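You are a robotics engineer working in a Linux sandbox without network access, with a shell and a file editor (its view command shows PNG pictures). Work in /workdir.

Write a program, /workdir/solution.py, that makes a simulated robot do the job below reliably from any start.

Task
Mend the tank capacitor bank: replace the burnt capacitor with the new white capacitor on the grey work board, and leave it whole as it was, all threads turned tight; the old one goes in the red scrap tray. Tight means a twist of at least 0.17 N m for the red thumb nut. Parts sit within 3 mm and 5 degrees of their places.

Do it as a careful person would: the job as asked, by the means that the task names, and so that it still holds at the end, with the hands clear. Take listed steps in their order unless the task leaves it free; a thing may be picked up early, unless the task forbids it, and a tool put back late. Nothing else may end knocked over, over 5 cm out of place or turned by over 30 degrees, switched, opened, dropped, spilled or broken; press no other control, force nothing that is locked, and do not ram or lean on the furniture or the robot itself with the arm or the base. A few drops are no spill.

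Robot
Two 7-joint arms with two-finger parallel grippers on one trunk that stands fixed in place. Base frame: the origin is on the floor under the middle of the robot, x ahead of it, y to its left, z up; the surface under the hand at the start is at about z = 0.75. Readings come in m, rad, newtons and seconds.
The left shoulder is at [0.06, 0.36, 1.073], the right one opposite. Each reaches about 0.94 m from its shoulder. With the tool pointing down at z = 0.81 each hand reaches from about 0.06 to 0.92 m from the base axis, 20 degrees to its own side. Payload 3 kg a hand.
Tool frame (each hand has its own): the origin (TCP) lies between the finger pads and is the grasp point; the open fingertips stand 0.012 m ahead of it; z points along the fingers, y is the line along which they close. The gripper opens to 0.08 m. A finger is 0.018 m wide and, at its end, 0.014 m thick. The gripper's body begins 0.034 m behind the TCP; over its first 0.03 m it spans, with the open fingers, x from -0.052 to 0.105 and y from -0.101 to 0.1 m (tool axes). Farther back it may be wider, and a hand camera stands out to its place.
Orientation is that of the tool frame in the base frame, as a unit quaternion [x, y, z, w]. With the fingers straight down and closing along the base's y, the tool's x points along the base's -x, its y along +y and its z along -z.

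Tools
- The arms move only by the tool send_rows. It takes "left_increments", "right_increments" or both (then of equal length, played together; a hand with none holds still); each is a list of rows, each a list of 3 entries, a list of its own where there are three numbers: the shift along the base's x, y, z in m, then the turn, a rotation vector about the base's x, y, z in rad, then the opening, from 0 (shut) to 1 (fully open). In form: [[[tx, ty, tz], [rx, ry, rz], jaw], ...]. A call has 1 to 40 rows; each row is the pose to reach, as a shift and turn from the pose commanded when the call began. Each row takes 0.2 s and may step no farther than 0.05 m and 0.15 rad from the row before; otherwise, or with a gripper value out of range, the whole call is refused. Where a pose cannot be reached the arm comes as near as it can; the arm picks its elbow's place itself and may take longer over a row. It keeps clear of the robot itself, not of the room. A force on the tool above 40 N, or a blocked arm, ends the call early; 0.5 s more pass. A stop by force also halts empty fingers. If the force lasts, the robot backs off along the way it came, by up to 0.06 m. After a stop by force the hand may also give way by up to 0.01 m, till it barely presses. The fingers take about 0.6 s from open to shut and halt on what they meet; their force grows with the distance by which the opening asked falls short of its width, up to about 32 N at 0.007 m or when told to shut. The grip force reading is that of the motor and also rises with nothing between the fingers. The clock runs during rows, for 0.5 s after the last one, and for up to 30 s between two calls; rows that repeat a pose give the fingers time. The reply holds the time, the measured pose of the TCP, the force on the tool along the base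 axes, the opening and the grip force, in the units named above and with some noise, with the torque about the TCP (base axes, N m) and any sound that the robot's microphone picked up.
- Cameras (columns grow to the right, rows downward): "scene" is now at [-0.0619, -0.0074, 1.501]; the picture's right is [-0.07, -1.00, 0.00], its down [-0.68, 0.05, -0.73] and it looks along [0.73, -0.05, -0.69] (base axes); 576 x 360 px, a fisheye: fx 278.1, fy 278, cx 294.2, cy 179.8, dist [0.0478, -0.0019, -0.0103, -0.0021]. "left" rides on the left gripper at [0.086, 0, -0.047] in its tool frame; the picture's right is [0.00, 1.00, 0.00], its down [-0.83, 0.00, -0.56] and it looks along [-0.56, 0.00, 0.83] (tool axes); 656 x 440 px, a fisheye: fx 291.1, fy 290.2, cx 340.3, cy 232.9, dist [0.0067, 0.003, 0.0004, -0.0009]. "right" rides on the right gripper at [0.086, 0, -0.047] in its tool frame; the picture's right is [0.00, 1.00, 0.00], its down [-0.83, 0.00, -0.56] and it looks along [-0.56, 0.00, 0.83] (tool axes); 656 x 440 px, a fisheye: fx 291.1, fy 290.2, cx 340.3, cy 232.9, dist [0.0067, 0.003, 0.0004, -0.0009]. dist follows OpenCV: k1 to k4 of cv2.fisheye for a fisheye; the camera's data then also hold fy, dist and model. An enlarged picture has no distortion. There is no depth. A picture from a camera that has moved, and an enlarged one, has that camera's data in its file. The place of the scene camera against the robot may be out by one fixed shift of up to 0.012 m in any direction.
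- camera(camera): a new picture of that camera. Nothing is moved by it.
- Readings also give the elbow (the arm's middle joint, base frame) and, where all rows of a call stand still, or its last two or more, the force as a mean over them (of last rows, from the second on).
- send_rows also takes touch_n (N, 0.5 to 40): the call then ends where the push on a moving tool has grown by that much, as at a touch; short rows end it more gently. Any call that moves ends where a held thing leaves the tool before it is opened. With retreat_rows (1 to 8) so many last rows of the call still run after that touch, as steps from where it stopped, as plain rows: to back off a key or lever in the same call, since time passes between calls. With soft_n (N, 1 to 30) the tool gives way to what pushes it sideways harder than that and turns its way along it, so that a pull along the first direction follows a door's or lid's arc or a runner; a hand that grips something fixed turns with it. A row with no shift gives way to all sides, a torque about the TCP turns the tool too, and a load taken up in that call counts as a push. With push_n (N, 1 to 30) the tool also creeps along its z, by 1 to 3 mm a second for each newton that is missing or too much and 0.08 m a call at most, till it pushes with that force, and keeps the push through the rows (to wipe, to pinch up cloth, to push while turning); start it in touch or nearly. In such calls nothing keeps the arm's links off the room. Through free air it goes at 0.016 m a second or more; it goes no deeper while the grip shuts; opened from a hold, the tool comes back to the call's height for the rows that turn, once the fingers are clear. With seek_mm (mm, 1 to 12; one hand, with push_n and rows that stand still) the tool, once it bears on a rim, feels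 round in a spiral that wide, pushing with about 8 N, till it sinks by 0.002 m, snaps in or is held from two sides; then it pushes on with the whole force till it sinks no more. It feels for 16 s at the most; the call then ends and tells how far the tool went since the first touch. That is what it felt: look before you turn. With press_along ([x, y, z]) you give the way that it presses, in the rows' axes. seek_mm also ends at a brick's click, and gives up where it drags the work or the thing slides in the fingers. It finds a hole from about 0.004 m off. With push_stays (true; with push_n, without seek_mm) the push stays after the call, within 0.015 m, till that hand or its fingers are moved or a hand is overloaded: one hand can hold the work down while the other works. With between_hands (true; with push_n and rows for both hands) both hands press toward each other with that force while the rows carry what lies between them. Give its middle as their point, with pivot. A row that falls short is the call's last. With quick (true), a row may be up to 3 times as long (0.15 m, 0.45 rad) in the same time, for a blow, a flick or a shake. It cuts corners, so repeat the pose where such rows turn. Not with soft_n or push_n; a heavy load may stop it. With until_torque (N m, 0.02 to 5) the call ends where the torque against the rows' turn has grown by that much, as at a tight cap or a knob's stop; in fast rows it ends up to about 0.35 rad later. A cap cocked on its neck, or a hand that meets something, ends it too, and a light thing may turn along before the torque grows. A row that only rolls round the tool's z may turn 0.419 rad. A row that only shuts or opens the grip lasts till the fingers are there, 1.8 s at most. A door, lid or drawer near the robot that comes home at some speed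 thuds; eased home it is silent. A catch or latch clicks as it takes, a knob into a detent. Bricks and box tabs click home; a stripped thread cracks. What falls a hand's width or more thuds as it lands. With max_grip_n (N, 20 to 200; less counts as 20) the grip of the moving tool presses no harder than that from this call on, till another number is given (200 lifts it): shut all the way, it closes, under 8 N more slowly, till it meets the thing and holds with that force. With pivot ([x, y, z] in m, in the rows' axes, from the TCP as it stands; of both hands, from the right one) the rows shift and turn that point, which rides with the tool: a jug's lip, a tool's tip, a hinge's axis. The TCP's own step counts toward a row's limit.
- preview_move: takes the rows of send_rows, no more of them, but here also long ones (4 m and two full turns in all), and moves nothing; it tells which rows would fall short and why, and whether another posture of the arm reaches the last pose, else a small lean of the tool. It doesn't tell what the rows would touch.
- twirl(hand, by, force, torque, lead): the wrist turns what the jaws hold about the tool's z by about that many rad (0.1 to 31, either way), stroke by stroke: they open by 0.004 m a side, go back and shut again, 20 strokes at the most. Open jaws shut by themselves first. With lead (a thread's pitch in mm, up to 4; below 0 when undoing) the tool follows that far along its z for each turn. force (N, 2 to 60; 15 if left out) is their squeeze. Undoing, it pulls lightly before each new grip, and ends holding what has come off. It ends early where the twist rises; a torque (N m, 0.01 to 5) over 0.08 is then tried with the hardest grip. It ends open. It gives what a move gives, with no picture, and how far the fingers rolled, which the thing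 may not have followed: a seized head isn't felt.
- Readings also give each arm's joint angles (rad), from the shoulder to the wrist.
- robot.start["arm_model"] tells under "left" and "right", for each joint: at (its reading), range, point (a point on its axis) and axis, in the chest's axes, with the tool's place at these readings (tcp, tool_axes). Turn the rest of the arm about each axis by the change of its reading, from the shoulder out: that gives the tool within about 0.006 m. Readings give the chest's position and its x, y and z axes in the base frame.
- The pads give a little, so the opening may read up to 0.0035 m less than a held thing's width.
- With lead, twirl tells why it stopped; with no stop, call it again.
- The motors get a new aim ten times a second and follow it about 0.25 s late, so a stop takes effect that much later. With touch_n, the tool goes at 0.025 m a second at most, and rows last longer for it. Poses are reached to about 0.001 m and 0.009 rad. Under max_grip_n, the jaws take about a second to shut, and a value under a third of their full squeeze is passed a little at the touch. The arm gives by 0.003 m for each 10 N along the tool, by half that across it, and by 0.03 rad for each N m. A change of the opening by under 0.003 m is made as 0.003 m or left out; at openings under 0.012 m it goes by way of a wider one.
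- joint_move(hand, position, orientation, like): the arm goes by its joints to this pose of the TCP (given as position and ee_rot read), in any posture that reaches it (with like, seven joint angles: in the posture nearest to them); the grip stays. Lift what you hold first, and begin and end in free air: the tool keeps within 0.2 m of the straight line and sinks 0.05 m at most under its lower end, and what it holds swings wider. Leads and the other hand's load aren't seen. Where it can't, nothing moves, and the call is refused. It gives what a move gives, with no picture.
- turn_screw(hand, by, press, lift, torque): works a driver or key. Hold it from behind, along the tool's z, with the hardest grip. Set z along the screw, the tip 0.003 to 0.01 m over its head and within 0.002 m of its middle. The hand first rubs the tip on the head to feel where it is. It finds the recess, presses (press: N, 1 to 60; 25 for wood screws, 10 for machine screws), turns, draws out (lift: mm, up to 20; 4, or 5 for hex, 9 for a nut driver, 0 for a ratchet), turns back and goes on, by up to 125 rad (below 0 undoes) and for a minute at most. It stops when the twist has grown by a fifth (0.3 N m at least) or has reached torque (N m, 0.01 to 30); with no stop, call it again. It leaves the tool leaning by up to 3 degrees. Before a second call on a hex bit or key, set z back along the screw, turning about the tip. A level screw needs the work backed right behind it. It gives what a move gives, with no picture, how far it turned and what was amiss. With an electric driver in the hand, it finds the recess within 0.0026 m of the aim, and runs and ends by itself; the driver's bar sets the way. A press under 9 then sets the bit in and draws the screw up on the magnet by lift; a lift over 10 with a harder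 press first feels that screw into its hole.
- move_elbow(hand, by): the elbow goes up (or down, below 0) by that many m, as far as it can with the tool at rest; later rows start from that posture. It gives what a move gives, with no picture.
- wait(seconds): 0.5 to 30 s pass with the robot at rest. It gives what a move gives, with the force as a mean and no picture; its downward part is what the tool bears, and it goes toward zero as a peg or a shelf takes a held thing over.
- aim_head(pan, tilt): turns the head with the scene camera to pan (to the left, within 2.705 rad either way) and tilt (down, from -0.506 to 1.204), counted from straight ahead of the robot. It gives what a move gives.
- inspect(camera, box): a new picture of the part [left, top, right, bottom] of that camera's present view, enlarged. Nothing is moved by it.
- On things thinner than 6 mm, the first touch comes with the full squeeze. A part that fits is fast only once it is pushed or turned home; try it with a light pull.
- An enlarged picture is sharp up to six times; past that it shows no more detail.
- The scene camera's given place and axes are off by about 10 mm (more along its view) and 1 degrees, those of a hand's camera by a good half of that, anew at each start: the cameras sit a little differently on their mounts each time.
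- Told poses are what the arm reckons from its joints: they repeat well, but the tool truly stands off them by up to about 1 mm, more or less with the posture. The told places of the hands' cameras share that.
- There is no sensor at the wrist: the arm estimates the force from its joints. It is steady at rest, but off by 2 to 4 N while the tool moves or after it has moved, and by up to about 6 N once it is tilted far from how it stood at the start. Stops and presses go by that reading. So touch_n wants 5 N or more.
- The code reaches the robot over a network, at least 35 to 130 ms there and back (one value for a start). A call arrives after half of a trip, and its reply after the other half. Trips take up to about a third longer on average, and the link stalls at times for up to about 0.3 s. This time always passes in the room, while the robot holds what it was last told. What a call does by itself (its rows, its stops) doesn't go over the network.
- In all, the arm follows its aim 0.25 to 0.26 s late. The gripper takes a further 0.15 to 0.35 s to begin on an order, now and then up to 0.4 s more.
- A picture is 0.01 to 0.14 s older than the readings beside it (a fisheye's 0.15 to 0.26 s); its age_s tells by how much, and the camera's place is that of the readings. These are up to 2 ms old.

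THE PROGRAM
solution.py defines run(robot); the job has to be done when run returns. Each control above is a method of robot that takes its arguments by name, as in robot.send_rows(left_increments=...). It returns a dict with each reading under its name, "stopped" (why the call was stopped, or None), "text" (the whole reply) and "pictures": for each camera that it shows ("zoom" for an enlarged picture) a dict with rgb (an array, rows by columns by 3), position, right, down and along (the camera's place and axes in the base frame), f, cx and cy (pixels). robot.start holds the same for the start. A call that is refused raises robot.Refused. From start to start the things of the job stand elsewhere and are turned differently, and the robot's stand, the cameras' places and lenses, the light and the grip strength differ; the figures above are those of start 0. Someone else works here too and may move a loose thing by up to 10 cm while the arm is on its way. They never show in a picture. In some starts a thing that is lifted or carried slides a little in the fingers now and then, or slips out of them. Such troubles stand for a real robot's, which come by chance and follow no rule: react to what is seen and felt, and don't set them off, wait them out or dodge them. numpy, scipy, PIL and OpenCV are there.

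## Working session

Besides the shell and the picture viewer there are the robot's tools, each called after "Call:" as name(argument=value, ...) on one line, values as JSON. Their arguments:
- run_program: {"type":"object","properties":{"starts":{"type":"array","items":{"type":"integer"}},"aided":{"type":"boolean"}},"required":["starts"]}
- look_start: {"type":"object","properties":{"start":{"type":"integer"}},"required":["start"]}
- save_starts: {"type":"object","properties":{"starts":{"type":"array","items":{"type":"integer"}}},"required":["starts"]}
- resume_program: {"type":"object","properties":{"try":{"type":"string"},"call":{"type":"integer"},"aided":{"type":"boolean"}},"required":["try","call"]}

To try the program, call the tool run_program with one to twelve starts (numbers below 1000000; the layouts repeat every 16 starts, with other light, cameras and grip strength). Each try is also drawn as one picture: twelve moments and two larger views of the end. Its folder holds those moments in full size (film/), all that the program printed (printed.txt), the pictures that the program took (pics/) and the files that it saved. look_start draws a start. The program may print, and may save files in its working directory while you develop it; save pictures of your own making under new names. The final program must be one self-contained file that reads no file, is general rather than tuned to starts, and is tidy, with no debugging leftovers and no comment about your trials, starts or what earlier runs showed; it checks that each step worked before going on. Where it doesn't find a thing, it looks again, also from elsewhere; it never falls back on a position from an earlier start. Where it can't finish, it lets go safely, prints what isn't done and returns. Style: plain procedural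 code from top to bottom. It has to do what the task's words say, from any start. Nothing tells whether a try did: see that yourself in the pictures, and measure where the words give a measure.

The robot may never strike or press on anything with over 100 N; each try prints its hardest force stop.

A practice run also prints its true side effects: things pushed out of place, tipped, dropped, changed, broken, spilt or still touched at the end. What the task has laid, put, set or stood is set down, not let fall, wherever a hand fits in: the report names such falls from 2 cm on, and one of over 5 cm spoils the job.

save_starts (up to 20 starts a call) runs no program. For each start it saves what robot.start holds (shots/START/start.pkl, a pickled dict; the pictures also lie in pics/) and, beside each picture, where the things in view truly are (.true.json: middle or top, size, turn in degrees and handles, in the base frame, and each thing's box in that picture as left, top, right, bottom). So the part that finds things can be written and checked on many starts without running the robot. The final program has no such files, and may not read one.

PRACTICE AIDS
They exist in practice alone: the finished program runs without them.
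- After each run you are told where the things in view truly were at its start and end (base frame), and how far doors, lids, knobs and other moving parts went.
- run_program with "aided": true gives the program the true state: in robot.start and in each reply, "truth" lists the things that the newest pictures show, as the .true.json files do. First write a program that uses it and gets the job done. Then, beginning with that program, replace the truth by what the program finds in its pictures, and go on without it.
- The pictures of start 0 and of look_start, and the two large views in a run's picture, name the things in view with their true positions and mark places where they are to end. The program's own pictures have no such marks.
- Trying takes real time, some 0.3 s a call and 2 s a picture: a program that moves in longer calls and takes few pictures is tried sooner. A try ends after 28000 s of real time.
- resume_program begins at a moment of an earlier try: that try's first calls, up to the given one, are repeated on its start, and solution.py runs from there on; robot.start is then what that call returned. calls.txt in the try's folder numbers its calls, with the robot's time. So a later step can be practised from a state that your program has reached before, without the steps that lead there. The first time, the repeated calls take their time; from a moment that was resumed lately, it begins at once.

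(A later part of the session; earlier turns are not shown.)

```bash
cd /workdir; cat src/d_plan.py src/e_track.py
```

```text
# ---------------------------------------------------------------- planning

def hand_fits(frame, kind, heights, margin=MARGIN):
    """Whether the hand can be here, both open and shut on a part of this kind."""
    return (clearance(carry(frame, hand_points(kind["width"] + FINGER_ROOM)), heights) > margin
            and clearance(carry(frame, hand_points(kind["width"])), heights) > margin
            and reachable(frame))


def arm_agrees(frame):
    """Asks the robot about a pose that leans so far that a joint's limit may forbid it."""
    if lean_of(frame) > np.pi - 0.2:
        return True
    start = tool()
    rows = [row(p[:3, 3] - start[:3, 3], turn_between(start, p)) for p in path(start, frame, 0.1, 0.5)]
    return "fall short" not in world["robot"].preview_move(left_increments=rows)["text"]


def grasps(thing):
    """Tool poses that would hold the thing, each with a cost that is low for a plain, deep grip."""
    kind, frame = thing["shape"], thing["pose"]
    anchor = carry(frame, (0, 0, kind["top"] - 0.009))
    tilts, basis = (0, 0.08, -0.08, 0.15, -0.15, 0.22, -0.22, 0.3, -0.3, 0.38, -0.38), np.eye(4)
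    if kind["form"] == "strip":
        headings, basis = (-np.pi / 2, np.pi / 2), frame
    elif lean_of(frame) < 0.1:
        headings = working_heading() + np.arange(24) * np.pi / 12
    else:
        headings = np.arctan2(frame[1, 2], frame[0, 2]) + np.array([0, np.pi])
        tilts = np.arange(-8, 7) * 0.1
    options = []
    for heading, tilt, back in product(headings, tilts, (0.005, 0.0075, 0.0102, 0.0128)):
        grasp = basis @ hand_pose((0, 0, 0), heading, tilt)
        grasp[:3, 3] = anchor - back * grasp[:3, 2]
        aside = abs(wrap(yaw_of(grasp) + np.pi - working_heading()))
        options.append((0.15 * aside + abs(tilt) + 15 * back, grasp))
    return options


def resting_turns(thing, target):
    """Ways in which the thing may be turned when it is let go at the target."""
    frame, lean = thing["pose"], lean_of(thing["pose"])
    righting = unit(np.cross(frame[:3, 2], UP))
    leans_left = [0.0]
    if lean > 0.5 and not is_seat(target):
        toppling = np.arctan2(thing["shape"]["width"], thing["shape"]["top"])
        leans_left = toppling * np.array([0, 0.4, 0.8]) if target == "parked" else [lean]
    for lean_left in leans_left:
        turned = nudged(frame, -frame[:3, 3], righting * (lean - lean_left))
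        if thing["shape"]["form"] == "strip":
            owner = world["base"] if is_seat(target) else world["board"]
            spins = [yaw_of(owner["pose"]) - yaw_of(turned)]
        else:
            present = yaw_of(frame @ inv(thing["grip"])) + np.pi
            spins = working_heading() - present + np.array(sorted(range(-12, 12), key=abs)) * np.pi / 12
        yield [nudged(turned, turn=UP * spin) for spin in spins]


def free_spots(thing, target, heights):
    """Points at which the thing could rest at the target, the handiest first."""
    kind = thing["shape"]
    if is_seat(target):
        return [seat_pose(target)[:3, 3]]
    if target == "tray":
        steps = sorted(product((0, 0.018, -0.018), repeat=2), key=norm)
        return [carry(world["tray"]["pose"], (x, y, 0.004)) for x, y in steps]
    length, width = np.ptp(kind["bulk"][:, :2], axis=0) + 0.011
    if lean_of(thing["pose"]) > 0.5:
        length = width = max(length, np.ptp(kind["bulk"][:, 2])) + 0.015
    footprint = np.array([(x, y, 0) for x in np.linspace(-length / 2, length / 2, int(length / 0.005) + 2)
                          for y in np.linspace(-width / 2, width / 2, int(width / 0.005) + 2)])
    grid = product(np.arange(-20, 14) * 0.016, (0.157, 0.138, 0.12, 0.077, 0.04, 0.0, -0.04, -0.077))
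    near, spots = OPEN_GROUND if target == "aside" else kind["parking"], []
    for x, y in sorted(grid, key=lambda xy: norm(np.subtract(xy, near) * (1, 2))):
        points = carry(world["board"]["pose"], footprint + (x, y, 0))
        floors = floor_under(points, heights)
        if np.ptp(floors) < 0.001 and floors[0] < points[0, 2] + 0.001:
            spots.append(np.r_[points[:, :2].mean(0), floors[0]])
    return spots[:60]


def plan_release(thing, target):
    """A tool pose at which the thing, held as it is, rests at the target; None if there is none."""
    heights = relief(others(thing))
    spots = free_spots(thing, target, heights)
    for room, margin in [*product(ROOMS, [MARGIN]), (0, -MARGIN)]:
        release = release_at(thing, target, spots, widened(heights, room), margin)
        if release is not None:
            return release
    return None


def release_at(thing, target, spots, heights, margin):
    kind, to_tool = thing["shape"], inv(thing["grip"])
    for turns in resting_turns(thing, target):
        body = carry(turns[0], kind["bulk"])[:, 2].min()
        if carry(turns[0] @ to_tool, hand_points(kind["width"]))[:, 2].min() < body + margin:
            continue
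        for spot, turned in product(spots, turns):
            middle = carry(turned, (0, 0, kind["top"] / 2))
            release = nudged(turned, spot - np.r_[middle[:2], body]) @ to_tool
            if hand_fits(release, kind, heights, margin) and arm_agrees(release):
                return release
    return None


def plan_grasp(thing, target):
    """A tool pose at which the thing can be gripped and from which it can reach the target."""
    kind, bare, with_it = thing["shape"], relief(others(thing)), relief(others())
    spots, maps, tried = free_spots(thing, target, bare), {room: widened(bare, room) for room in ROOMS}, set()
    for (_, grasp), room in sorted(product(grasps(thing), ROOMS), key=lambda way: way[0][0] + ROOMS[way[1]]):
        grip = inv(grasp) @ thing["pose"]
        holding = (room, *np.round(grip[:3, 2:], 3).ravel())
        if holding in tried or not hand_fits(grasp, kind, maps[room]):
            continue
        if clearance(carry(grasp, hand_points(kind["width"] + FINGER_ROOM)), with_it) < MARGIN:
            continue
        if release_at(dict(thing, grip=grip), target, spots, maps[room], MARGIN) is None:
            tried.add(holding)
        elif arm_agrees(grasp):
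            return grasp
    return None


def plan_turn(nut, end):
    """The tool pose round a nut on its stud, with the wrist this far (-1 to 1) along its range."""
    spot = nudged(nut["pose"], UP * (NUT["top"] + 0.003))
    return drawn_in([hand_pose(spot[:3, 3], middle_heading(spot) + end * WRIST_SWEEP / 2)])[0]


# ---------------------------------------------------------------- keeping track

def observe():
    """Takes a picture and brings the load, the bank and the loose things near by up to date."""
    picture = take_picture()
    if world["held"]:
        track_load(picture)
    x, y, z = carry(inv(world["base"]["pose"]), tool()[:3, 3])
    share = track_bank(picture) if abs(x) < 0.11 and abs(y) < 0.04 and z < 0.18 else None
    if share is not None and share <= FAINT:
        refind_bank()
    for thing in others():
        if thing["place"] in ("loose", "parked"):
            thing["seen"] = norm(thing["pose"][:3, 3] - picture["eye"]) < 0.3 and track(thing, picture)
    return picture


def track_load(picture):
    """Measures how far the held part has slid in the fingers."""
    held = world["held"]
    best, best_score = held["pose"], SEEN
    for slide in (0, 0.003, 0.006):
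        guess = tool() @ pose(UP * slide) @ held["grip"]
        found, share = fit([dict(held, pose=guess)], [picture], IN_FINGERS, reach=0.0025, about=tool())
        score = (share or 0) - 10 * distance(found, held["pose"])
        if score > best_score:
            best, best_score = found, score
    held["pose"], held["grip"] = best, inv(tool()) @ best


def track_bank(picture):
    """Follows the bank's base, and gives the share of its outline that was found."""
    found, share = fit([world["base"]], [picture], (0.003, 0.003, 0, 0, 0, 0.03), reach=0.005)
    if (share or 0) > FAINT:
        set_bank(found)
    return share


def refind_bank():
    """Looks for the bank from above: where it was, and then farther and farther round that."""
    last = world["base"]["pose"]
    shifts = sorted(product(np.arange(-3, 4) * 0.035, repeat=2), key=norm)
    for aside in (0, -np.pi / 2):
        go_over(last[:3, 3], 0.22, aside)
        picture = take_picture()
        for shift, spin in product(shifts, (0, 0.3, -0.3)):
            set_bank(nudged(last, (*shift, 0), UP * spin))
            set_bank(fit([world["base"]], [picture], ON_SURFACE, reach=0.025)[0])
            if (track_bank(picture) or 0) > SURE:
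                return
        set_bank(last)
    raise Unfinished("the bank cannot be found")


def track(thing, picture):
    """Follows a loose thing, also if it has been moved, and tells whether it was seen.

    Where the hand has parked a thing is known better than a picture shows it, unless it has moved.
    """
    found, share = fit([thing], [picture], ON_SURFACE)
    if share is not None and share < SURE:
        elsewhere, better = search(thing, [picture], within=0.13)
        if better > max(SURE, share + 0.2):
            found, share = elsewhere, better
    if is_seen(share) and (thing["place"] == "loose" or sideways(thing["shape"], found, thing["pose"]) > 0.003):
        thing["pose"], thing["place"] = found, "loose"
    return is_seen(share)


def height_on_stud(thing, picture):
    """How high above the board a seated part really sits; None if it is not seen there."""
    best, best_share = None, SEEN
    for rise in (0, 0.003, -0.003, 0.006, -0.006, 0.01):
        found, share = fit([dict(thing, pose=nudged(thing["pose"], UP * rise))], [picture], ALONG_STUD,
                           reach=0.0025)
        if (share or 0) > best_share + 0.03:
            best, best_share = found[2, 3] - world["base"]["pose"][2, 3], share
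    return best


def is_sure_of(thing):
    """Whether a thing's pose has just been borne out, by the last picture or by a close look."""
    return thing.pop("examined", False) or thing["seen"] or is_seat(thing["place"])


def find(thing):
    """Looks for a thing from one viewpoint after another, and makes sure of it from close by."""
    last = thing["pose"]
    thing["pose"], thing["place"] = None, "loose"
    views = [(carry(world["board"]["pose"], (x, y, 0)), 0.22, aside)
             for y, aside in ((0.05, 0), (-0.02, -2.5)) for x in (-0.05, -0.23, 0.13)]
    if last is not None:
        views = [(last[:3, 3], 0.17, aside) for aside in (0, -2.0)] + views
    for spot, height, aside in views:
        go_over(spot, height, aside)
        picture = observe()
        guess, share = search(dict(thing, pose=last), [picture], leans=(np.pi / 2, 0.8))
        if is_seat(thing["seat"]) and is_seen(share_on_seat(thing, [picture])):
            if examine(thing, seat_pose(thing["seat"])):
                return
        if is_seen(share) and examine(thing, guess):
            return
    raise Unfinished(f"the {thing['name']} cannot be found")


def share_on_seat(thing, pictures):
    if any(other["place"] == thing["seat"] for other in seated()):
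        return None
    return fit([dict(thing, pose=seat_pose(thing["seat"]))], pictures, (0.001, 0.001, 0.001, 0, 0, 0))[1]


def examine(thing, guess):
    """Settles a thing's pose from two close views, and tells whether it is really there."""
    pictures = []
    for aside in (0, -np.pi / 2):
        go_over(guess[:3, 3], 0.13, aside)
        pictures.append(observe())
    trial = dict(thing, pose=guess)
    resting, resting_share = search(trial, pictures, 0.06, (np.pi / 2,))
    askew, askew_share = max(search(trial, pictures, 0.06, (np.pi / 2, 0.8), ANYHOW),
                             fit([trial], pictures, ANYHOW, reach=0.009), key=lambda found: found[1] or 0)
    options = [(resting_share, resting, "parked"), ((askew_share or 0) - 0.1, askew, "parked")]
    if is_seat(thing["seat"]):
        options.append(((share_on_seat(thing, pictures) or 0) + 0.1, seat_pose(thing["seat"]), thing["seat"]))
    share, found, place = max(options, key=lambda option: option[0])
    if is_seen(share):
        thing.update(pose=found, place=place, examined=True)
    return is_seen(share)
```

```bash
cd /workdir; cat src/f_handle.py src/g_run.py
```

```text
# ---------------------------------------------------------------- handling

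def aim(plan, thing, target, gap):
    """Hovers over the planned pose until a fresh look no longer changes the plan."""
    goal = plan(thing, target)
    for _ in range(4):
        if goal is None:
            break
        travel(above(goal, gap, world["table"] + 0.08 * (not world["held"])))
        world["picture"] = observe()
        previous, goal = goal, plan(thing, target)
        if goal is not None and distance(goal, previous) < 0.004 and norm(turn_between(goal, previous)) < 0.1:
            break
    return goal


def sink(height, overshoot=0.0):
    """Lowers the tool to a touch, or this far past the height; tells how far above that it ends."""
    if feel_along(height - overshoot) and tool()[2, 3] > height + 0.003:
        feel_along(height - overshoot, force=9)
    return tool()[2, 3] - height


def rise_clear():
    travel(above(tool(), 0.03))


def surround(thing, grasp):
    """Lowers the open fingers round the thing."""
    if grasp is None or not is_sure_of(thing):
        raise Astray("it is not where it was")
    travel(above(grasp, 0.03))
    if sink(grasp[2, 3]) > 0.003:
        raise Astray("the fingers met something on their way to it")


def check_grip(thing):
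    if abs(world["reading"]["left_opening"] - thing["shape"]["width"] + 0.001) > 0.003:
        raise Astray("the fingers did not close on it")


def lift(thing):
    """Takes up the gripped thing and draws it clear of all that it sits on."""
    thing["place"], world["held"] = "held", thing
    clear = above(tool(), 0.005)[2, 3]
    if feel_along(clear, force=15) and feel_along(clear, force=20):
        raise Astray("it is stuck")


def pick(thing, target):
    world["opening"] = thing["shape"]["width"] + FINGER_ROOM
    grasp = aim(plan_grasp, thing, target, 0.05)
    surround(thing, grasp)
    set_fingers(0)
    check_grip(thing)
    # The pads centre the thing and square it up; in the other directions it stays where it was.
    missed = inv(tool()) @ grasp
    thing["grip"] = (pose(missed[:3, 3] * (1, 0, 1), turn_between(pose(), missed) * (0, 1, 0))
                     @ inv(grasp) @ thing["pose"])
    lift(thing)


def let_go(thing):
    world["held"] = None
    set_fingers(thing["shape"]["width"] + FINGER_ROOM)
    rise_clear()


def line_up(thing, goal):
    """Repeats the approach until the arm's scatter leaves no point of the load far to one side."""
    for _ in range(6):
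        travel(goal)
        if sideways(thing["shape"], thing["pose"], goal @ thing["grip"]) < 0.0005:
            return


def put(thing, target):
    """Sets the held thing down at the target; false, and still holding it, if it does not go there."""
    for offset in SEAT_OFFSETS if is_seat(target) else [(0, 0)] * 3:
        release = aim(plan_release, thing, target, 0.014)
        if release is None:
            return False
        if target == "tray" and not is_sure_of(world["tray"]):
            find(world["tray"])
            continue
        if is_seat(target):
            release = release @ pose((*offset, 0))
            line_up(thing, above(release, 0.004))
        else:
            travel(above(release, 0.004))
        gap = sink(release[2, 3], OVERSHOOT)
        if 0.001 - OVERSHOOT < gap < (0.003 if is_seat(target) else 0.005):
            let_go(thing)
            check_placed(thing, target)
            return True
        feel_along(above(release, 0.005)[2, 3], force=20)
    return False


def check_placed(thing, target):
    """Makes sure by a picture that the thing has stayed where it was let go."""
    if is_seat(target):
        thing["place"], thing["pose"] = target, seat_pose(target)
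        height = height_on_stud(thing, observe())
        if height is not None and abs(height - target[1]) < 0.003:
            return
    else:
        thing["place"] = "parked" if lean_of(thing["pose"]) < 0.1 else "loose"
        if target == "parked":
            thing["pose"] = nudged(thing["pose"], turn=np.cross(thing["pose"][:3, 2], UP))
        observe()
        if thing["seen"]:
            return
    find(thing)
    if not is_at(thing, target):
        raise Astray("it did not stay where it was put")


def is_at(thing, target):
    if target == "tray":
        return np.abs(carry(inv(world["tray"]["pose"]), thing["pose"][:3, 3])).max() < 0.045
    return thing["place"] == target or not is_seat(target)


def take(thing, target):
    """Takes the thing up, and tells where it can go: the target, or else a place on the way."""
    if thing["shape"] is NUT and is_seat(thing["place"]):
        unscrew(thing)
        return target
    for step in (target, "parked", "aside"):
        if plan_grasp(thing, step) is not None:
            pick(thing, step)
            return step
    raise Unfinished(f"the fingers cannot get round the {thing['name']}")


def transfer(thing, target):
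    """Moves a part to a seat on the bank, to the tray, or to a free spot ("parked")."""
    for _ in range(7):
        try:
            step = take(thing, target)
            if put(thing, step):
                if step == target:
                    return
            elif put(thing, "parked") or put(thing, "aside"):
                find(thing)
            else:
                raise Unfinished(f"there is no place to put the {thing['name']} down")
        except Astray as trouble:
            recover(thing, trouble)
    raise Unfinished(f"the {thing['name']} does not go where it belongs")


def recover(thing, trouble):
    """Lets go, and finds out where the thing is now."""
    print(f"Looking for the {thing['name']} again: {trouble}.")
    let_go(thing)
    world["robot"].wait(seconds=1.5)
    if not is_seat(thing["place"]) or height_on_stud(thing, observe()) is None:
        find(thing)


# ---------------------------------------------------------------- the nuts

def stroke(nut, angle):
    """Grips the nut and turns it with the wrist: above 0 undoes it, below 0 presses it on."""
    roll(0, -NUT_PRESS * (angle < 0), angle)
    check_grip(nut)
    x, height = nut["place"]
    nut["place"] = (x, float(np.clip(height + angle * LEAD_PER_RAD, NUT_SEAT, NUT_START)))
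    nut["pose"] = seat_pose(nut["place"])


def swing_back(nut, end):
    """Opens the fingers and turns them to where the next stroke begins, level with the nut."""
    goal = plan_turn(nut, end)
    roll(NUT["width"] + FINGER_ROOM, goal[2, 3] - tool()[2, 3], hand_angles(goal)[0] - hand_angles(tool())[0])


def unscrew(nut):
    """Turns the nut until it follows a light pull, and lifts it off."""
    world["opening"] = NUT["width"] + FINGER_ROOM
    surround(nut, aim(plan_turn, nut, -1, 0.04))
    for _ in range(14):
        stroke(nut, WRIST_SWEEP)
        if nut["place"][1] > NUT_START - 0.0003:
            nut["grip"], start = inv(tool()) @ nudged(nut["pose"], centring(nut)), tool()
            send([row(UP * 0.004)] * 3)
            if tool()[2, 3] - start[2, 3] > 0.0025:
                lift(nut)
                return
            send([row(UP * -0.004)])
        swing_back(nut, -1)
    rise_clear()
    raise Unfinished(f"the {nut['name']} does not come off")


def centring(nut):
    return (tool() - nut["pose"])[:3, 3] * (1, 1, 0)


def run_down(nut):
    """Turns the nut down its stud until it is about to bear on the guard."""
    for _ in range(4):
        world["opening"] = NUT["width"] + FINGER_ROOM
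        grasp = aim(plan_turn, nut, 1, 0.04)
        height = height_on_stud(nut, world["picture"])
        if height is not None:
            nut["place"] = (nut["place"][0], float(np.clip(height, NUT_SEAT, NUT_START)))
            nut["pose"] = seat_pose(nut["place"])
        strokes = int((nut["place"][1] - NUT_SEAT - 0.0005) / (WRIST_SWEEP * LEAD_PER_RAD))
        if strokes <= 0:
            return
        surround(nut, at_height(grasp, plan_turn(nut, 1)[2, 3]))
        for _ in range(strokes):
            stroke(nut, -WRIST_SWEEP)
            swing_back(nut, 1)
        rise_clear()
    raise Unfinished(f"the {nut['name']} does not run down its thread")


def tighten(nut):
    """Turns the nut until it no longer gives under the twist asked for."""
    world["opening"] = NUT["width"] + FINGER_ROOM
    surround(nut, aim(plan_turn, nut, 0.3, 0.04))
    for _ in range(8):
        stroke(nut, -SHORT_STROKE)
        swing_back(nut, 0.3)
        reply = world["reading"] = world["robot"].twirl(
            hand="left", by=4.5, force=60, torque=NUT_TORQUE, lead=THREAD_PITCH * 1000)
        rolled = re.search(r"fingers rolled: (\S+)", reply["text"])
        if "stopped:" in reply["text"] and rolled and abs(float(rolled[1])) < 0.15:
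            rise_clear()
            return
        swing_back(nut, 0.3)
    rise_clear()
    raise Unfinished(f"the {nut['name']} does not get tight")


def persist(step, nut):
    """Repeats a step on a nut for as long as it goes astray."""
    for _ in range(4):
        try:
            step(nut)
            return
        except Astray as trouble:
            recover(nut, trouble)
            if not is_seat(nut["place"]):
                transfer(nut, nut["seat"])
    raise Unfinished(f"the {nut['name']} cannot be turned")


# ---------------------------------------------------------------- the job

def bank_in(pictures):
    """A rough pose of the bank, from the long yellow patch of its guard; None if there is none."""
    for picture in pictures:
        for middle, length, yaw in patches(picture, dict(name="", shape=GUARD), GUARD_SEAT + 0.007):
            if 0.14 < length < 0.26:
                rough = pose(np.r_[middle[:2], world["table"] + BOARD_THICKNESS], UP * yaw)
                return rough if rough[:2, 1] @ middle[:2] < 0 else nudged(rough, turn=UP * np.pi)
    return None


def overview():
    """Finds the bank from afar, then from above, and gives the picture from above."""
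    pictures = [prepared(picture) for picture in world["robot"].start["pictures"].values()]
    for y in (0.3, 0.05, -0.15, 0.15):
        world["board"]["pose"] = bank_in(pictures)
        if world["board"]["pose"] is not None:
            go_over(carry(world["board"]["pose"], (-0.06, 0.03, 0)), 0.25)
            picture = take_picture()
            rough = world["board"]["pose"] = bank_in([picture])
            if rough is not None:
                set_bank(rough)
                return picture
        travel(hand_pose((0.6, y, 1.1), 0))
        pictures = [take_picture()]
    raise Unfinished("the bank cannot be found")


def balance_colours(picture):
    """Scales the colours so that the work board comes out a middle grey."""
    points = carry(world["board"]["pose"], list(product(np.linspace(-0.25, 0.25, 40), (0.06, 0.07, 0.08), [0])))
    points = points[unhidden(picture, points, others())]
    world["gain"] = world["gain"] * 0.55 / np.median(sample(picture, picture["image"], points[None])[0], 0)


def survey_bank(guard, nuts):
    """Measures the bank, and how the camera sits on the hand, from several sides."""
    picture = overview()
    balance_colours(picture)
    pictures = [prepared(picture, picture["hand"])]
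    for x, aside in ((0, -np.pi / 2), (0.07, 0), (-0.084, np.pi / 2), (-0.084, 0), (None, None)):
        found, share = fit([world["base"], guard, *nuts], pictures, (0.02, 0.02, 0, 0, 0, 0.1),
                           reach=0.016, camera_play=CAMERA_PLAY)
        set_bank(found)
        if x is not None:
            go_over(carry(found, (x, 0, 0)), 0.15, aside)
            pictures.append(take_picture())
    if (share or 0) < SURE:
        raise Unfinished("the bank does not look as expected")
    return pictures


def gauge_height(nut):
    """Touches the top of a nut, and moves the whole model to the height that this shows."""
    world["opening"] = NUT["width"] / 2
    top = nut["pose"][2, 3] + NUT["top"] + FINGERTIP
    travel(hand_pose(np.r_[nut["pose"][:2, 3], top + 0.03], working_heading()))
    error = sink(top, 0.03)
    rise_clear()
    if abs(error) > 0.025:
        raise Unfinished("the bank does not stand where it seemed to")
    world["table"] += error
    world["mount"][2] -= error
    for thing in others():
        thing["pose"] = nudged(thing["pose"], UP * error)


def darkest(capacitors, pictures):
    """The capacitor whose side looks darkest."""
    levels = []
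    for capacitor in capacitors:
        angles, heights = np.meshgrid(np.linspace(0.6, 2.5, 12), np.linspace(0.012, 0.036, 8))
        side = np.c_[0.013 * np.cos(angles.ravel()), 0.013 * np.sin(angles.ravel()), heights.ravel()]
        points = carry(capacitor["pose"], side)
        levels.append(np.median(np.concatenate([
            sample(picture, picture["image"], points[None])[0, unhidden(picture, points, others())].min(1)
            for picture in pictures])))
    if not min(levels) < 0.6 * sorted(levels)[1]:
        raise Unfinished("no capacitor looks burnt")
    return capacitors[np.argmin(levels)]


def spot(thing, pictures):
    """Finds a loose thing in the pictures at hand, or else by looking round."""
    found, share = max((search(thing, [picture]) for picture in pictures), key=lambda result: result[1])
    if share > SURE:
        thing["pose"] = found
    else:
        find(thing)


def mend(to_do):
    world["board"] = add_thing("work board", BOARD, "fixed")
    world["base"] = add_thing("bank", BASE, "fixed")
    capacitors = [add_thing(f"capacitor {k + 1}", CAPACITOR, (x, CAPACITOR_SEAT)) for k, x in enumerate(CUPS)]
    bar = add_thing("bus bar", BAR, (0, BAR_SEAT))
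    sleeves = [add_thing(f"sleeve {k + 1}", SLEEVE, (x, SLEEVE_SEAT)) for k, x in enumerate(STUDS)]
    guard = add_thing("guard", GUARD, (0, GUARD_SEAT))
    nuts = [add_thing(f"nut {k + 1}", NUT, (x, NUT_SEAT)) for k, x in enumerate(STUDS)]
    world["tray"] = add_thing("scrap tray", TRAY)
    new = add_thing("new capacitor", CAPACITOR)

    rest_right_arm()
    pictures = survey_bank(guard, nuts)
    gauge_height(nuts[0])
    for picture in pictures:
        correct_camera(picture)
    board, share = fit([world["board"]], pictures[::2], (0.03, 0.03, 0, 0, 0, 0.1), reach=0.04)
    if not is_seen(share):
        raise Unfinished("the work board cannot be found")
    world["board"]["pose"] = board
    burnt = darkest(capacitors, pictures)
    burnt.update(name="burnt capacitor", shape=BURNT)
    spot(world["tray"], pictures)
    spot(new, pictures)
    new["seat"] = burnt["seat"]
    for nut in nuts:
        nut["seat"] = (nut["seat"][0], NUT_START)

    stack = [*nuts, guard, *sleeves, bar]
    for part in stack:
        transfer(part, "parked")
    to_do.pop(0)
    transfer(burnt, "tray")
    burnt["place"] = "scrapped"
    to_do.pop(0)
    transfer(new, new["seat"])
    to_do.pop(0)
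    for part in reversed(stack):
        transfer(part, part["seat"])
    to_do.pop(0)
    # Both nuts are run down before either is tightened, lest the first one lever the stack.
    for nut in nuts:
        persist(run_down, nut)
    for nut in nuts + nuts[:1]:
        persist(tighten, nut)
    to_do.pop(0)


def withdraw():
    """Sets down whatever is still held, and takes the hand clear of the work."""
    held = world["held"]
    try:
        if held and not (put(held, "parked") or put(held, "aside")):
            sink(world["table"])
    except (Unfinished, Astray) as trouble:
        print(f"The {held['name']} may not be where it was meant to rest: {trouble}.")
    world["held"] = None
    set_fingers(min(world["reading"]["left_opening"] + FINGER_ROOM, FULL_OPENING))
    feel_along(max(tool()[2, 3], world["table"] + 0.15), force=20)
    follow(drawn_in(path(tool(), at_height(tool(), max(tool()[2, 3], world["table"] + 0.25)), 0.035)))


def run(robot):
    world.clear()
    world.update(robot=robot, reading=robot.start, things=[], held=None, opening=0.04,
                 table=TABLE_HEIGHT, mount=np.zeros(6), gain=np.full(3, 1 / 255))
    to_do = ["taking the bank apart", "putting the burnt capacitor in the tray",
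             "fitting the new capacitor", "putting the bank together", "tightening the nuts"]
    try:
        mend(to_do)
        print("The bank is mended.")
    except (Unfinished, Astray, robot.Refused) as trouble:
        print(f"Stopped: {trouble}. Not done: {', '.join(to_do)}.")
    withdraw()
```

```bash
cd /workdir; cat dev/ed.py dev/many.sh; sed -n 1,80p dev/mock.py; ls /workdir; ls dev
```

```text
def sub(f,a,b):
    f='/workdir/src/'+{x[0]:x for x in __import__('os').listdir('/workdir/src')}[f]
    s=open(f).read(); assert s.count(a)==1,(f,s.count(a),a); open(f,'w').write(s.replace(a,b))
def func(f,name,new):
    import re
    f='/workdir/src/'+{x[0]:x for x in __import__('os').listdir('/workdir/src')}[f]
    s=open(f).read(); m=re.search(r'^def %s\(.*?(?=^def |^# ---|^@|\Z)'%name,s,re.S|re.M); assert m,name
    open(f,'w').write(s[:m.start()]+(new.strip('\n')+'\n\n\n' if new.strip() else '')+s[m.end():])
#!/bin/bash
# usage: many.sh tag < lines of mock args
export OMP_NUM_THREADS=1 OPENBLAS_NUM_THREADS=1 TR=${TR:-1}; mkdir -p /tmp/m/$1; cp /workdir/pure.py /tmp/m/$1/sol.py; export SOL=/tmp/m/$1/sol.py
xargs -P2 -I{} bash -c "python3 /workdir/dev/mock.py {} > '/tmp/m/$1/{}.txt' 2>&1"
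"""python3 dev/mock.py LAYOUT SEED [faults]   faults: slide, drop=N:mode, move=name"""
import pickle,json,sys,os,time,importlib.util,numpy as np,cv2
from numpy.linalg import inv,norm
from scipy.spatial.transform import Rotation as Rot
sp=importlib.util.spec_from_file_location('M','/workdir/pure.py'); M=importlib.util.module_from_spec(sp); sp.loader.exec_module(M)
pose,carry,nudged,UP=M.pose,M.carry,M.nudged,M.UP
RED,BLUE,WHITE,YEL,BROWN,GREY,DARK,COP,MET=(200,45,40),(50,75,160),(205,200,185),(230,200,40),(135,80,55),(140,140,140),(35,28,24),(220,140,80),(170,165,160)
def dense(solids,step=0.0015):
    out=[]
    for s in solids:
        lo,hi=s['corners'].min(0),s['corners'].max(0)
        g=np.stack(np.meshgrid(*[np.linspace(a,b,int((b-a)/step)+2) for a,b in zip(lo,hi)]),-1).reshape(-1,3)
        d=(g@s['normals'].T-s['offsets']).max(1); out+=[g[(d<1e-6)&(d>-step)],s['corners']]
    return np.vstack(out)
def mk(name,kind,T,cols,extra=()):
    sol=list(zip(kind['filled'],cols+[cols[-1]]*30))+list(extra)
    return dict(name=name,kind=kind,T=T,sol=sol,pts=dense(kind['filled']) if 'width' in kind else None,seat=None,home=T.copy())
NOM=pose(); NOM[:3,:3]=np.array([[0,1,0],[-0.8269,0,-0.5624],[-0.5624,0,0.8269]]).T; NOM[:3,:3]=Rot.from_matrix(NOM[:3,:3]).as_matrix(); NOM[:3,3]=[0.086,0,-0.047]
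class Robot:
    class Refused(Exception): pass
    def __init__(s,n,seed,faults):
        s.rng=r=np.random.default_rng(seed); s.faults=faults; s.start=pickle.load(open(f'/workdir/shots/{n}/start.pkl','rb'))
        tr=[t for c in ('left','scene','right') for t in json.load(open(f'/workdir/shots/{n}/pics/000_{c}.true.json'))['things']]
        cap=[t for t in tr if t['name']=='white capacitor' and t['centre'][2]<0.79][0]; tray=[t for t in tr if t['name']=='red scrap tray'][0]
        B=pose((0.7636,0.0567,0.756),(0,0,np.pi/4)); s.base=mk('base',M.BASE,B.copy(),[BROWN,(30,29,28),MET,MET,DARK])
        s.things=[mk('board',M.BOARD,B,[GREY,(180,140,80),(180,140,80),(170,165,150)]),s.base]
        def seat(name,kind,x,z,cols,extra=()):
            t=mk(name,kind,B@pose((x,0,z)),cols,extra); t['seat']=(x,z); t['x']=x; s.things.append(t); return t
        bot=[(M.disc(0.0261,-0.0001,0.002),BLUE)]
        for k,x in enumerate(M.CUPS):
            if k==1: seat('burnt',M.BURNT,x,M.CAPACITOR_SEAT,[DARK])
            else: seat('cap%d'%k,M.CAPACITOR,x,M.CAPACITOR_SEAT,[BLUE,WHITE,MET],bot)
        seat('bar',M.BAR,0,M.BAR_SEAT,[RED,COP]); seat('guard',M.GUARD,0,M.GUARD_SEAT,[YEL,DARK])
        for k,x in enumerate(M.STUDS):
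            seat('sleeve%d'%k,M.SLEEVE,x,M.SLEEVE_SEAT,[BLUE]); seat('nut%d'%k,M.NUT,x,M.NUT_SEAT,[RED])['gap']=-0.0002
        s.things.append(mk('new',M.CAPACITOR,pose(np.r_[cap['centre'][:2],0.756]),[BLUE,WHITE,MET],bot))
        s.things.append(mk('tray',M.TRAY,pose(np.r_[tray['top'][:2],0.756],(0,0,np.radians(tray['yaw']))),[(170,35,30),RED]))
        s.C=pose(s.start['left_position'],Rot.from_quat(s.start['left_ee_rot']).as_rotvec()); s.o=0.08; s.held=None; s.t=0; s.picks=0; s.npic=0
        s.r={k:v for k,v in s.start.items() if k!='pictures'}; s.err=np.zeros(3); s.off=r.normal(0,0.0003,3); s.cpu=time.process_time(); s.own=0
        s.mount=pose(r.normal(0,[0.004,0.004,0.008]),r.normal(0,0.006,3)); s.cast=r.uniform(0.93,1.07,3)*r.uniform(0.6,1.1)
        p=s.pic=s.start['pictures']['left']; v,u=np.mgrid[:440,:656]; x,y=(u-p['cx'])/p['f'],(v-p['cy'])/p['fy']; rd=np.hypot(x,y)+1e-9; th=rd.copy()
        for _ in range(6): th=rd/np.polyval([*p['dist'][::-1],1],th**2)
        s.rays=np.dstack([x/rd*np.sin(th),y/rd*np.sin(th),np.cos(th)]).astype(np.float32); s.heading=None
    def log(s,*a): print('   [mock %.0f]'%s.t,*a,flush=True)
    def true(s): return nudged(s.C,s.err+s.off)
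    def enter(s): s.own+=time.process_time()-s.cpu; s.t+=time.process_time()-s.cpu+0.1
    def reply(s,stopped=None,text=''):
        T=nudged(s.C,s.err); s.r.update(left_position=T[:3,3].round(4).tolist(),left_ee_rot=Rot.from_matrix(T[:3,:3]).as_quat().round(3).tolist(),left_opening=round(s.o,4),t=round(s.t,1),stopped=stopped,text=text)
        s.cpu=time.process_time(); return dict(s.r)
    def named(s,n): return [t for t in s.things if t['name']==n][0]
    def inside(s,P,skip=()):
        hits=[]
        if (P[:,2]<0.75-0.0002).any(): hits.append('table')
        lo,hi=P.min(0),P.max(0)
        for t in s.things:
            if t['name'] in skip: continue
            c=carry(t['T'],t['kind']['bulk'][:]) if 'box' not in t or t['box'][0] is not t['T'] else None
            if c is not None: t['box']=(t['T'],c.min(0),c.max(0))
            a,b=t['box'][1:]
            if (lo>b).any() or (hi<a).any(): continue
            Q=P[((P>a)&(P<b)).all(1)]
            if not len(Q): continue
            d=carry(inv(t['T']),Q)@t['kind']['normals'].T-t['kind']['offsets']
            if (np.maximum.reduceat(d,t['kind']['firsts'],axis=1)<-0.0003).any(): hits.append(t['name'])
        return hits
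    def seat_of(s,t,T):
        L=inv(s.base['T'])@T; k=t['kind']
        if M.lean_of(L)>0.06: return None
        xs,z={id(M.NUT):(M.STUDS,M.NUT_START),id(M.SLEEVE):(M.STUDS,M.SLEEVE_SEAT),id(M.BAR):((0,),M.BAR_SEAT),id(M.GUARD):((0,),M.GUARD_SEAT)}.get(id(k),(M.CUPS,M.CAPACITOR_SEAT))
        for x in xs:
            e=np.hypot(L[0,3]-x,abs(L[1,3])+(0.084*abs(np.sin(M.yaw_of(L))) if k['form']=='strip' else 0))
            if e<(0.004 if t.get('on') else 0.0014): return x,z,L[2,3]-z
    def blocked(s,T):
        h=s.held; skip=[h['name']] if h else []
        hits=s.inside(carry(T,M.hand_points(s.o+0.002*bool(h))),skip)
        if h and 'gap' not in h:
            H=T@h['grip']; st=s.seat_of(h,H)
            if st:
                h['on']=(inv(s.base['T'])@H)[2,3]<(0.099 if st[1]>0.05 else 0.02)
                if st[2]<-0.0012: hits.append('seat')
__pycache__
build.py
dev
m.png
m1.png
m2.png
pics
pure.py
runs
shots
solution.py
src
start0
summ.py
an.py
cal.pkl
calls.py
dropper.py
e1.py
e2.py
e3.py
e4.py
e5.py
e6.py
e7.py
e8.py
e9.py
ed.py
jn.py
lg.py
lg2.py
lg3.py
lib.py
many.sh
mock.py
mock0.py
mont.py
ortho.py
pv.py
rec.py
show.py
snap.py
snapall.sh
t1.py
t10.py
t2.py
t20.py
t21.py
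t22.py
t23.py
t24.py
t3.py
t30.py
t31.py
t32.py
t33.py
t34.py
t35.py
t36.py
t37.py
t38.py
t39.py
t4.py
t40.py
t41.py
t42.py
t43.py
t44.py
t5.py
t6.py
t7.py
t8.py
t9.py
t_cal.py
t_over.py
t_shape.py
tail_replay.py
tracer.py
tv.py
tv_cal.py
v0.py
v012.py
v013.py
v016.py
v017.py
vw.py
```

```bash
cd /workdir; sed -n 80,420p dev/mock.py
```

```text
                if st[2]<-0.0012: hits.append('seat')
            else: h['on']=False; hits+=s.inside(carry(H,h['pts'][::3]),skip)
        return hits
    def land(s,t,T):
        lean=M.lean_of(T); ax=M.unit(np.cross(T[:3,2],UP)); T=nudged(T,turn=ax*(lean if lean<np.arctan2(t['kind']['width'],t['kind']['top'])*0.95 else lean-np.pi/2)); st=s.seat_of(t,T)
        if st and not any(o['seat']==st[:2] for o in s.things if o is not t):
            t['seat']=st[:2]; t['T']=s.base['T']@pose((st[0],0,st[1]),UP*(M.yaw_of(T)-M.yaw_of(s.base['T']))*(t['kind']['form']!='strip'))
            if t['kind'] is M.NUT: t['gap']=0.006
            return st[2]
        M.world['table']=0.75; H=M.relief([dict(pose=o['T'],shape=o['kind']) for o in s.things if o is not t]); c=M.clearance(carry(T,t['pts']),H); t['T']=nudged(T,-UP*c); return c
    def jaw(s,o):
        T=s.true()
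        if s.held:
            if o>s.o+0.002:
                h=s.held; s.held=None
                if 'gap' not in h:
                    f=s.land(h,h['T']); s.log('release',h['name'],'seat' if h['seat'] else np.round((inv(s.base['T'])@h['T'])[:3,3]*1e3),'fall %.1f'%(f*1e3),'lean %.2f'%M.lean_of(h['T']))
                s.o=o
            return
        if o<s.o:
            for t in s.things:
                if t['pts'] is None: continue
                P=carry(inv(T)@t['T'],t['pts']); P=P[(abs(P[:,0])<0.009)&(P[:,2]>-0.01)&(P[:,2]<0.012)&(abs(P[:,1])<s.o/2+0.001)]
                if len(P) and np.ptp(P[:,1])>o:
                    s.o=np.ptp(P[:,1])-0.0007; s.held=t; t['grip']=pose((0,-(P[:,1].max()+P[:,1].min())/2,0))@inv(T)@t['T']; t['on']=bool(t['seat']); t['z0']=T[2,3]
                    if 'gap' not in t: t['seat']=None; s.picked(t)
                    return
        s.o=o
    def picked(s,t):
        s.picks+=1; t['z0']=s.true()[2,3]; t['fault']=s.faults.get('drop%d'%s.picks) or ('slide' if 'slide' in s.faults and s.rng.random()<0.4 else None)
        a=M.hand_angles(s.C); s.log('pick',s.picks,t['name'],'grip',(t['grip'][:3,3]*1e3).round(1),'heading %.0f tilt %.2f'%(np.degrees(a[0]),a[1]))
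    def step(s,C,touch):
        h=s.held; T=nudged(C,s.err+s.off); turn=M.turn_between(s.C,C)[2]
        if h and 'gap' in h:
            h['gap']=float(np.clip(h['gap']+turn/2/np.pi*0.001,-0.0003,0.006)); h['T']=s.base['T']@pose((h['seat'][0],0,M.NUT_SEAT+max(h['gap'],0)))
            if T[2,3]-h['z0']>0.0025:
                if h['gap']<0.006: s.err=s.err*(1,1,0)+UP*(h['z0']+0.001-C[2,3]-s.off[2]); s.C=C; return None
                del h['gap']; h['seat']=None; h['grip']=inv(M.at_height(T,h['z0']))@h['T']; s.picked(h)
            else: s.err[2]=np.clip(s.err[2],-0.0005,0.0005)
        hits=s.blocked(T)
        if hits and not (C[2,3]>s.C[2,3]+1e-5 and s.blocked(s.true())):
            if not touch: s.log('CRASH',hits,C[:3,3].round(3))
            elif hits!=['seat']: s.log('touch',hits)
            return 'touch'
        s.C=C
        if h and 'gap' not in h:
            h['T']=T@h['grip']
            if h.get('fault') and T[2,3]-h['z0']>0.03:
                f=h.pop('fault')
                if f=='slide': h['grip']=pose(UP*s.rng.uniform(0.002,0.004))@h['grip']; s.log('slide'); return None
                s.held=None; s.o=0.0; h['on']=False; T0=h['T']
                for _ in range(500):
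                    D=T0 if f=='back' else nudged(T0,np.r_[s.rng.normal(0,0.06,2),0.1],UP*s.rng.normal(0,0.4 if h['kind']['form']=='strip' else 3))
                    if f=='lie': D=nudged(D,turn=D[:3,0]*np.pi/2)
                    h['seat']=None; s.land(h,D); P=carry(h['T'],h['pts']); L=carry(inv(s.base['T']),P)
                    if f=='back' or (P[:,2].min()<0.757 and L[:,1].min()>-0.03 and L[:,1].max()<0.19): break
                s.log('DROP',h['name'],f,np.round((inv(s.base['T'])@h['T'])[:3,3]*1e3),'yaw %.0f'%np.degrees(M.yaw_of(h['T']))); return 'the held thing left the tool'
        m=s.faults.get('move')
        if m and s.picks>=int(s.faults.get('after',0)) and not s.held and M.distance(T,s.named(m)['T'])<0.13:
            t=s.named(m); del s.faults['move']; group=[t]+([o for o in s.things if o['seat']] if m=='base' else [])
            for _ in range(500):
                a=s.rng.uniform(0,7); D=nudged(t['T'],np.r_[np.cos(a),np.sin(a),0]*s.rng.uniform(0.04,0.1),UP*s.rng.normal(0,0.2)); P=carry(D,t['kind']['bulk'])
                M.world['table']=0.75; H=M.relief([dict(pose=o['T'],shape=o['kind']) for o in s.things if not any(o is g for g in group)])
                if np.ptp(M.floor_under(P,cv2.dilate(H,np.ones((15,15),np.uint8))))<0.001 and abs(M.clearance(P,H))<0.001 and (m!='base' or norm(D[:2,3]-(0.06,0.36))<0.75): break
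            X=D@inv(t['T'])
            for o in group: o['T']=X@o['T']
            s.log('MOVED',m,np.round((inv(s.things[0]['T'])@t['T'])[:3,3]*1e3))
    def send_rows(s,left_increments=None,right_increments=None,touch_n=None):
        s.enter(); rows=left_increments or right_increments; json.dumps(rows); a=np.zeros(3); b=np.zeros(3)
        if not 0<len(rows)<=40: raise s.Refused('rows %d'%len(rows))
        for d,r,j in rows:
            w=(Rot.from_rotvec(r)*Rot.from_rotvec(b).inv()).as_rotvec(); pure=norm(d-a)<1e-9 and norm(w[:2])<1e-6
            if norm(d-a)>0.05 or norm(w)>(0.419 if pure else 0.15) or not 0<=j<=1: raise s.Refused('step %s %s %s'%(d-a,w,j))
            a,b=np.array(d),np.array(r)
        s.t+=0.5
        if right_increments: s.t+=0.2*len(rows); return s.reply()
        C0=s.C.copy()
        for d,r,j in rows:
            G=nudged(C0,d,r); A=s.C.copy(); w=M.turn_between(A,G); o=s.o; s.jaw(j*0.08); s.t+=0.2 if abs(o-s.o)<0.003 or M.distance(A,G)>0 else 1.0
            n=int(max(M.distance(A,G)/(0.0005 if touch_n else 0.008),norm(w)/0.1))+1
            to=G[:3,3]-0.207*G[:3,2]-M.LEFT_SHOULDER; al=to@G[:3,2]
            if np.hypot(al,norm(to-al*G[:3,2])-0.088)>0.7195 or abs(M.hand_angles(G)[0]-M.middle_heading(G))>2.85: s.log('OUT OF REACH',G[:3,3].round(3),M.hand_angles(G).round(2)); return s.reply()
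            for k in range(1,n+1):
                stop=s.step(nudged(A,(G-A)[:3,3]*k/n,w*k/n),touch_n)
                if stop: s.t+=0.5; return s.reply(stop)
        if not touch_n and M.distance(C0,s.C)>0.0001 and not (s.held and 'gap' in s.held): s.err=s.rng.normal(0,0.0003,3)
        return s.reply()
    def wait(s,seconds): s.enter(); s.t+=seconds; return s.reply()
    def preview_move(s,left_increments): s.enter(); assert len(left_increments)<=40; s.cpu=time.process_time(); return dict(text='every row is in reach')
    def twirl(s,hand,by,force,torque,lead):
        s.enter(); s.jaw(0); h=s.held; g=h['gap']; h['gap']=max(g-by/6.28*0.001,-0.0003); s.jaw(0.037); s.t+=5; a=(g-h['gap'])*6280; s.log('twirl',h['name'],round(a,2))
        return s.reply(None,'fingers rolled: %.2f\n'%(a+0.1)+('stopped: the twist' if a<by-0.01 else ''))
    def camera(s,camera):
        s.enter(); T=s.true(); Cm=T@s.mount@NOM; told=nudged(s.C,s.err)@NOM; eye=Cm[:3,3]; R=s.rays@Cm[:3,:3].T.astype(np.float32)
        z=np.where(R[...,2]<-1e-3,(0.75-eye[2])/np.minimum(R[...,2],-1e-3),9).astype(np.float32); L=carry(inv(s.things[0]['T']),eye+R*z[...,None])
        im=np.where(((L[...,1]<0.2)&(L[...,0]>-0.38)&(z<9))[...,None],np.float32((150,100,62))*(1+0.08*np.sin(L[...,1:2]*700)),np.float32((170,160,135))).astype(np.float32)
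        cam=dict(s.pic,eye=eye,axes=Cm[:3,:3])
        for F,sol in [(t['T'],t['sol']) for t in s.things]+[(T,[(x,(45,42,38)) for x in M.fingers(round(s.o*1000))['filled']])]:
            e=carry(inv(F),eye)
            for x,col in sol:
                px=M.project(cam,carry(F,np.vstack([x['points'],x['corners']]))); u0,v0=np.clip(px.min(0)-3,0,700).astype(int); u1,v1=np.clip(px.max(0)+4,0,700).astype(int)
                if u1<=u0 or v1<=v0 or u0>=656 or v0>=440: continue
                N=(x['normals']@F[:3,:3].T).astype(np.float32); sl=R[v0:v1,u0:u1]@N.T+np.float32(1e-9); cr=(x['offsets']-x['normals']@e).astype(np.float32)/sl
                en=np.where(sl<0,cr,0); k=en.argmax(-1); en=en.max(-1); hit=(en<np.where(sl>0,cr,9).min(-1))&(en<z[v0:v1,u0:u1])&(en>0)
                z[v0:v1,u0:u1][hit]=en[hit]; im[v0:v1,u0:u1][hit]=np.float32(col)*(0.75+0.25*N[k[hit]]@np.float32((-0.3,0.2,0.93)))[:,None]
        im=np.clip(cv2.GaussianBlur(im,(0,0),0.8)*s.cast+s.rng.normal(0,2,im.shape),0,255).astype(np.uint8); s.npic+=1; s.last=im
        p=dict(s.pic,rgb=im,position=told[:3,3],right=told[:3,0],down=told[:3,1],along=told[:3,2]); s.cpu=time.process_time()
        return dict(pictures={'left':p},text='',stopped=None)
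    def verdict(s):
        bad=[t['name'] for t in s.things if t['name'] not in ('board','base','tray','burnt') and not t['seat']]+[t['name']+' loose' for t in s.things if t.get('gap',-1)>-0.0002]
        if abs(carry(inv(s.named('tray')['T']),s.named('burnt')['T'][:3,3])).max()>0.045: bad.append('burnt')
        print('VERDICT','ok' if not bad else bad,'t %.0f own cpu %.0f pictures %d'%(s.t,s.own,s.npic))
if __name__=='__main__':
    os.makedirs('/tmp/mock',exist_ok=True); os.chdir('/tmp/mock')
    R=Robot(int(sys.argv[1]),int(sys.argv[2]),dict((a.split('=')+[1])[:2] for a in sys.argv[3:]))
    sp=importlib.util.spec_from_file_location('S',os.environ.get('SOL','/workdir/pure.py')); S=importlib.util.module_from_spec(sp); sp.loader.exec_module(S)
    if os.environ.get('TR'): import importlib.machinery as im; im.SourceFileLoader('tr','/workdir/dev/tracer.py').load_module().attach(S,int(os.environ['TR'])); print('true mount',((R.mount@NOM-NOM)[:3,3]*1e3).round(1),(Rot.from_matrix(R.mount[:3,:3]).as_rotvec()*1e3).round(1),'off',R.off*1e3)
    try: S.run(R)
    finally: R.verdict(); cv2.imwrite('/tmp/mock/last.png',R.last[...,::-1])
```

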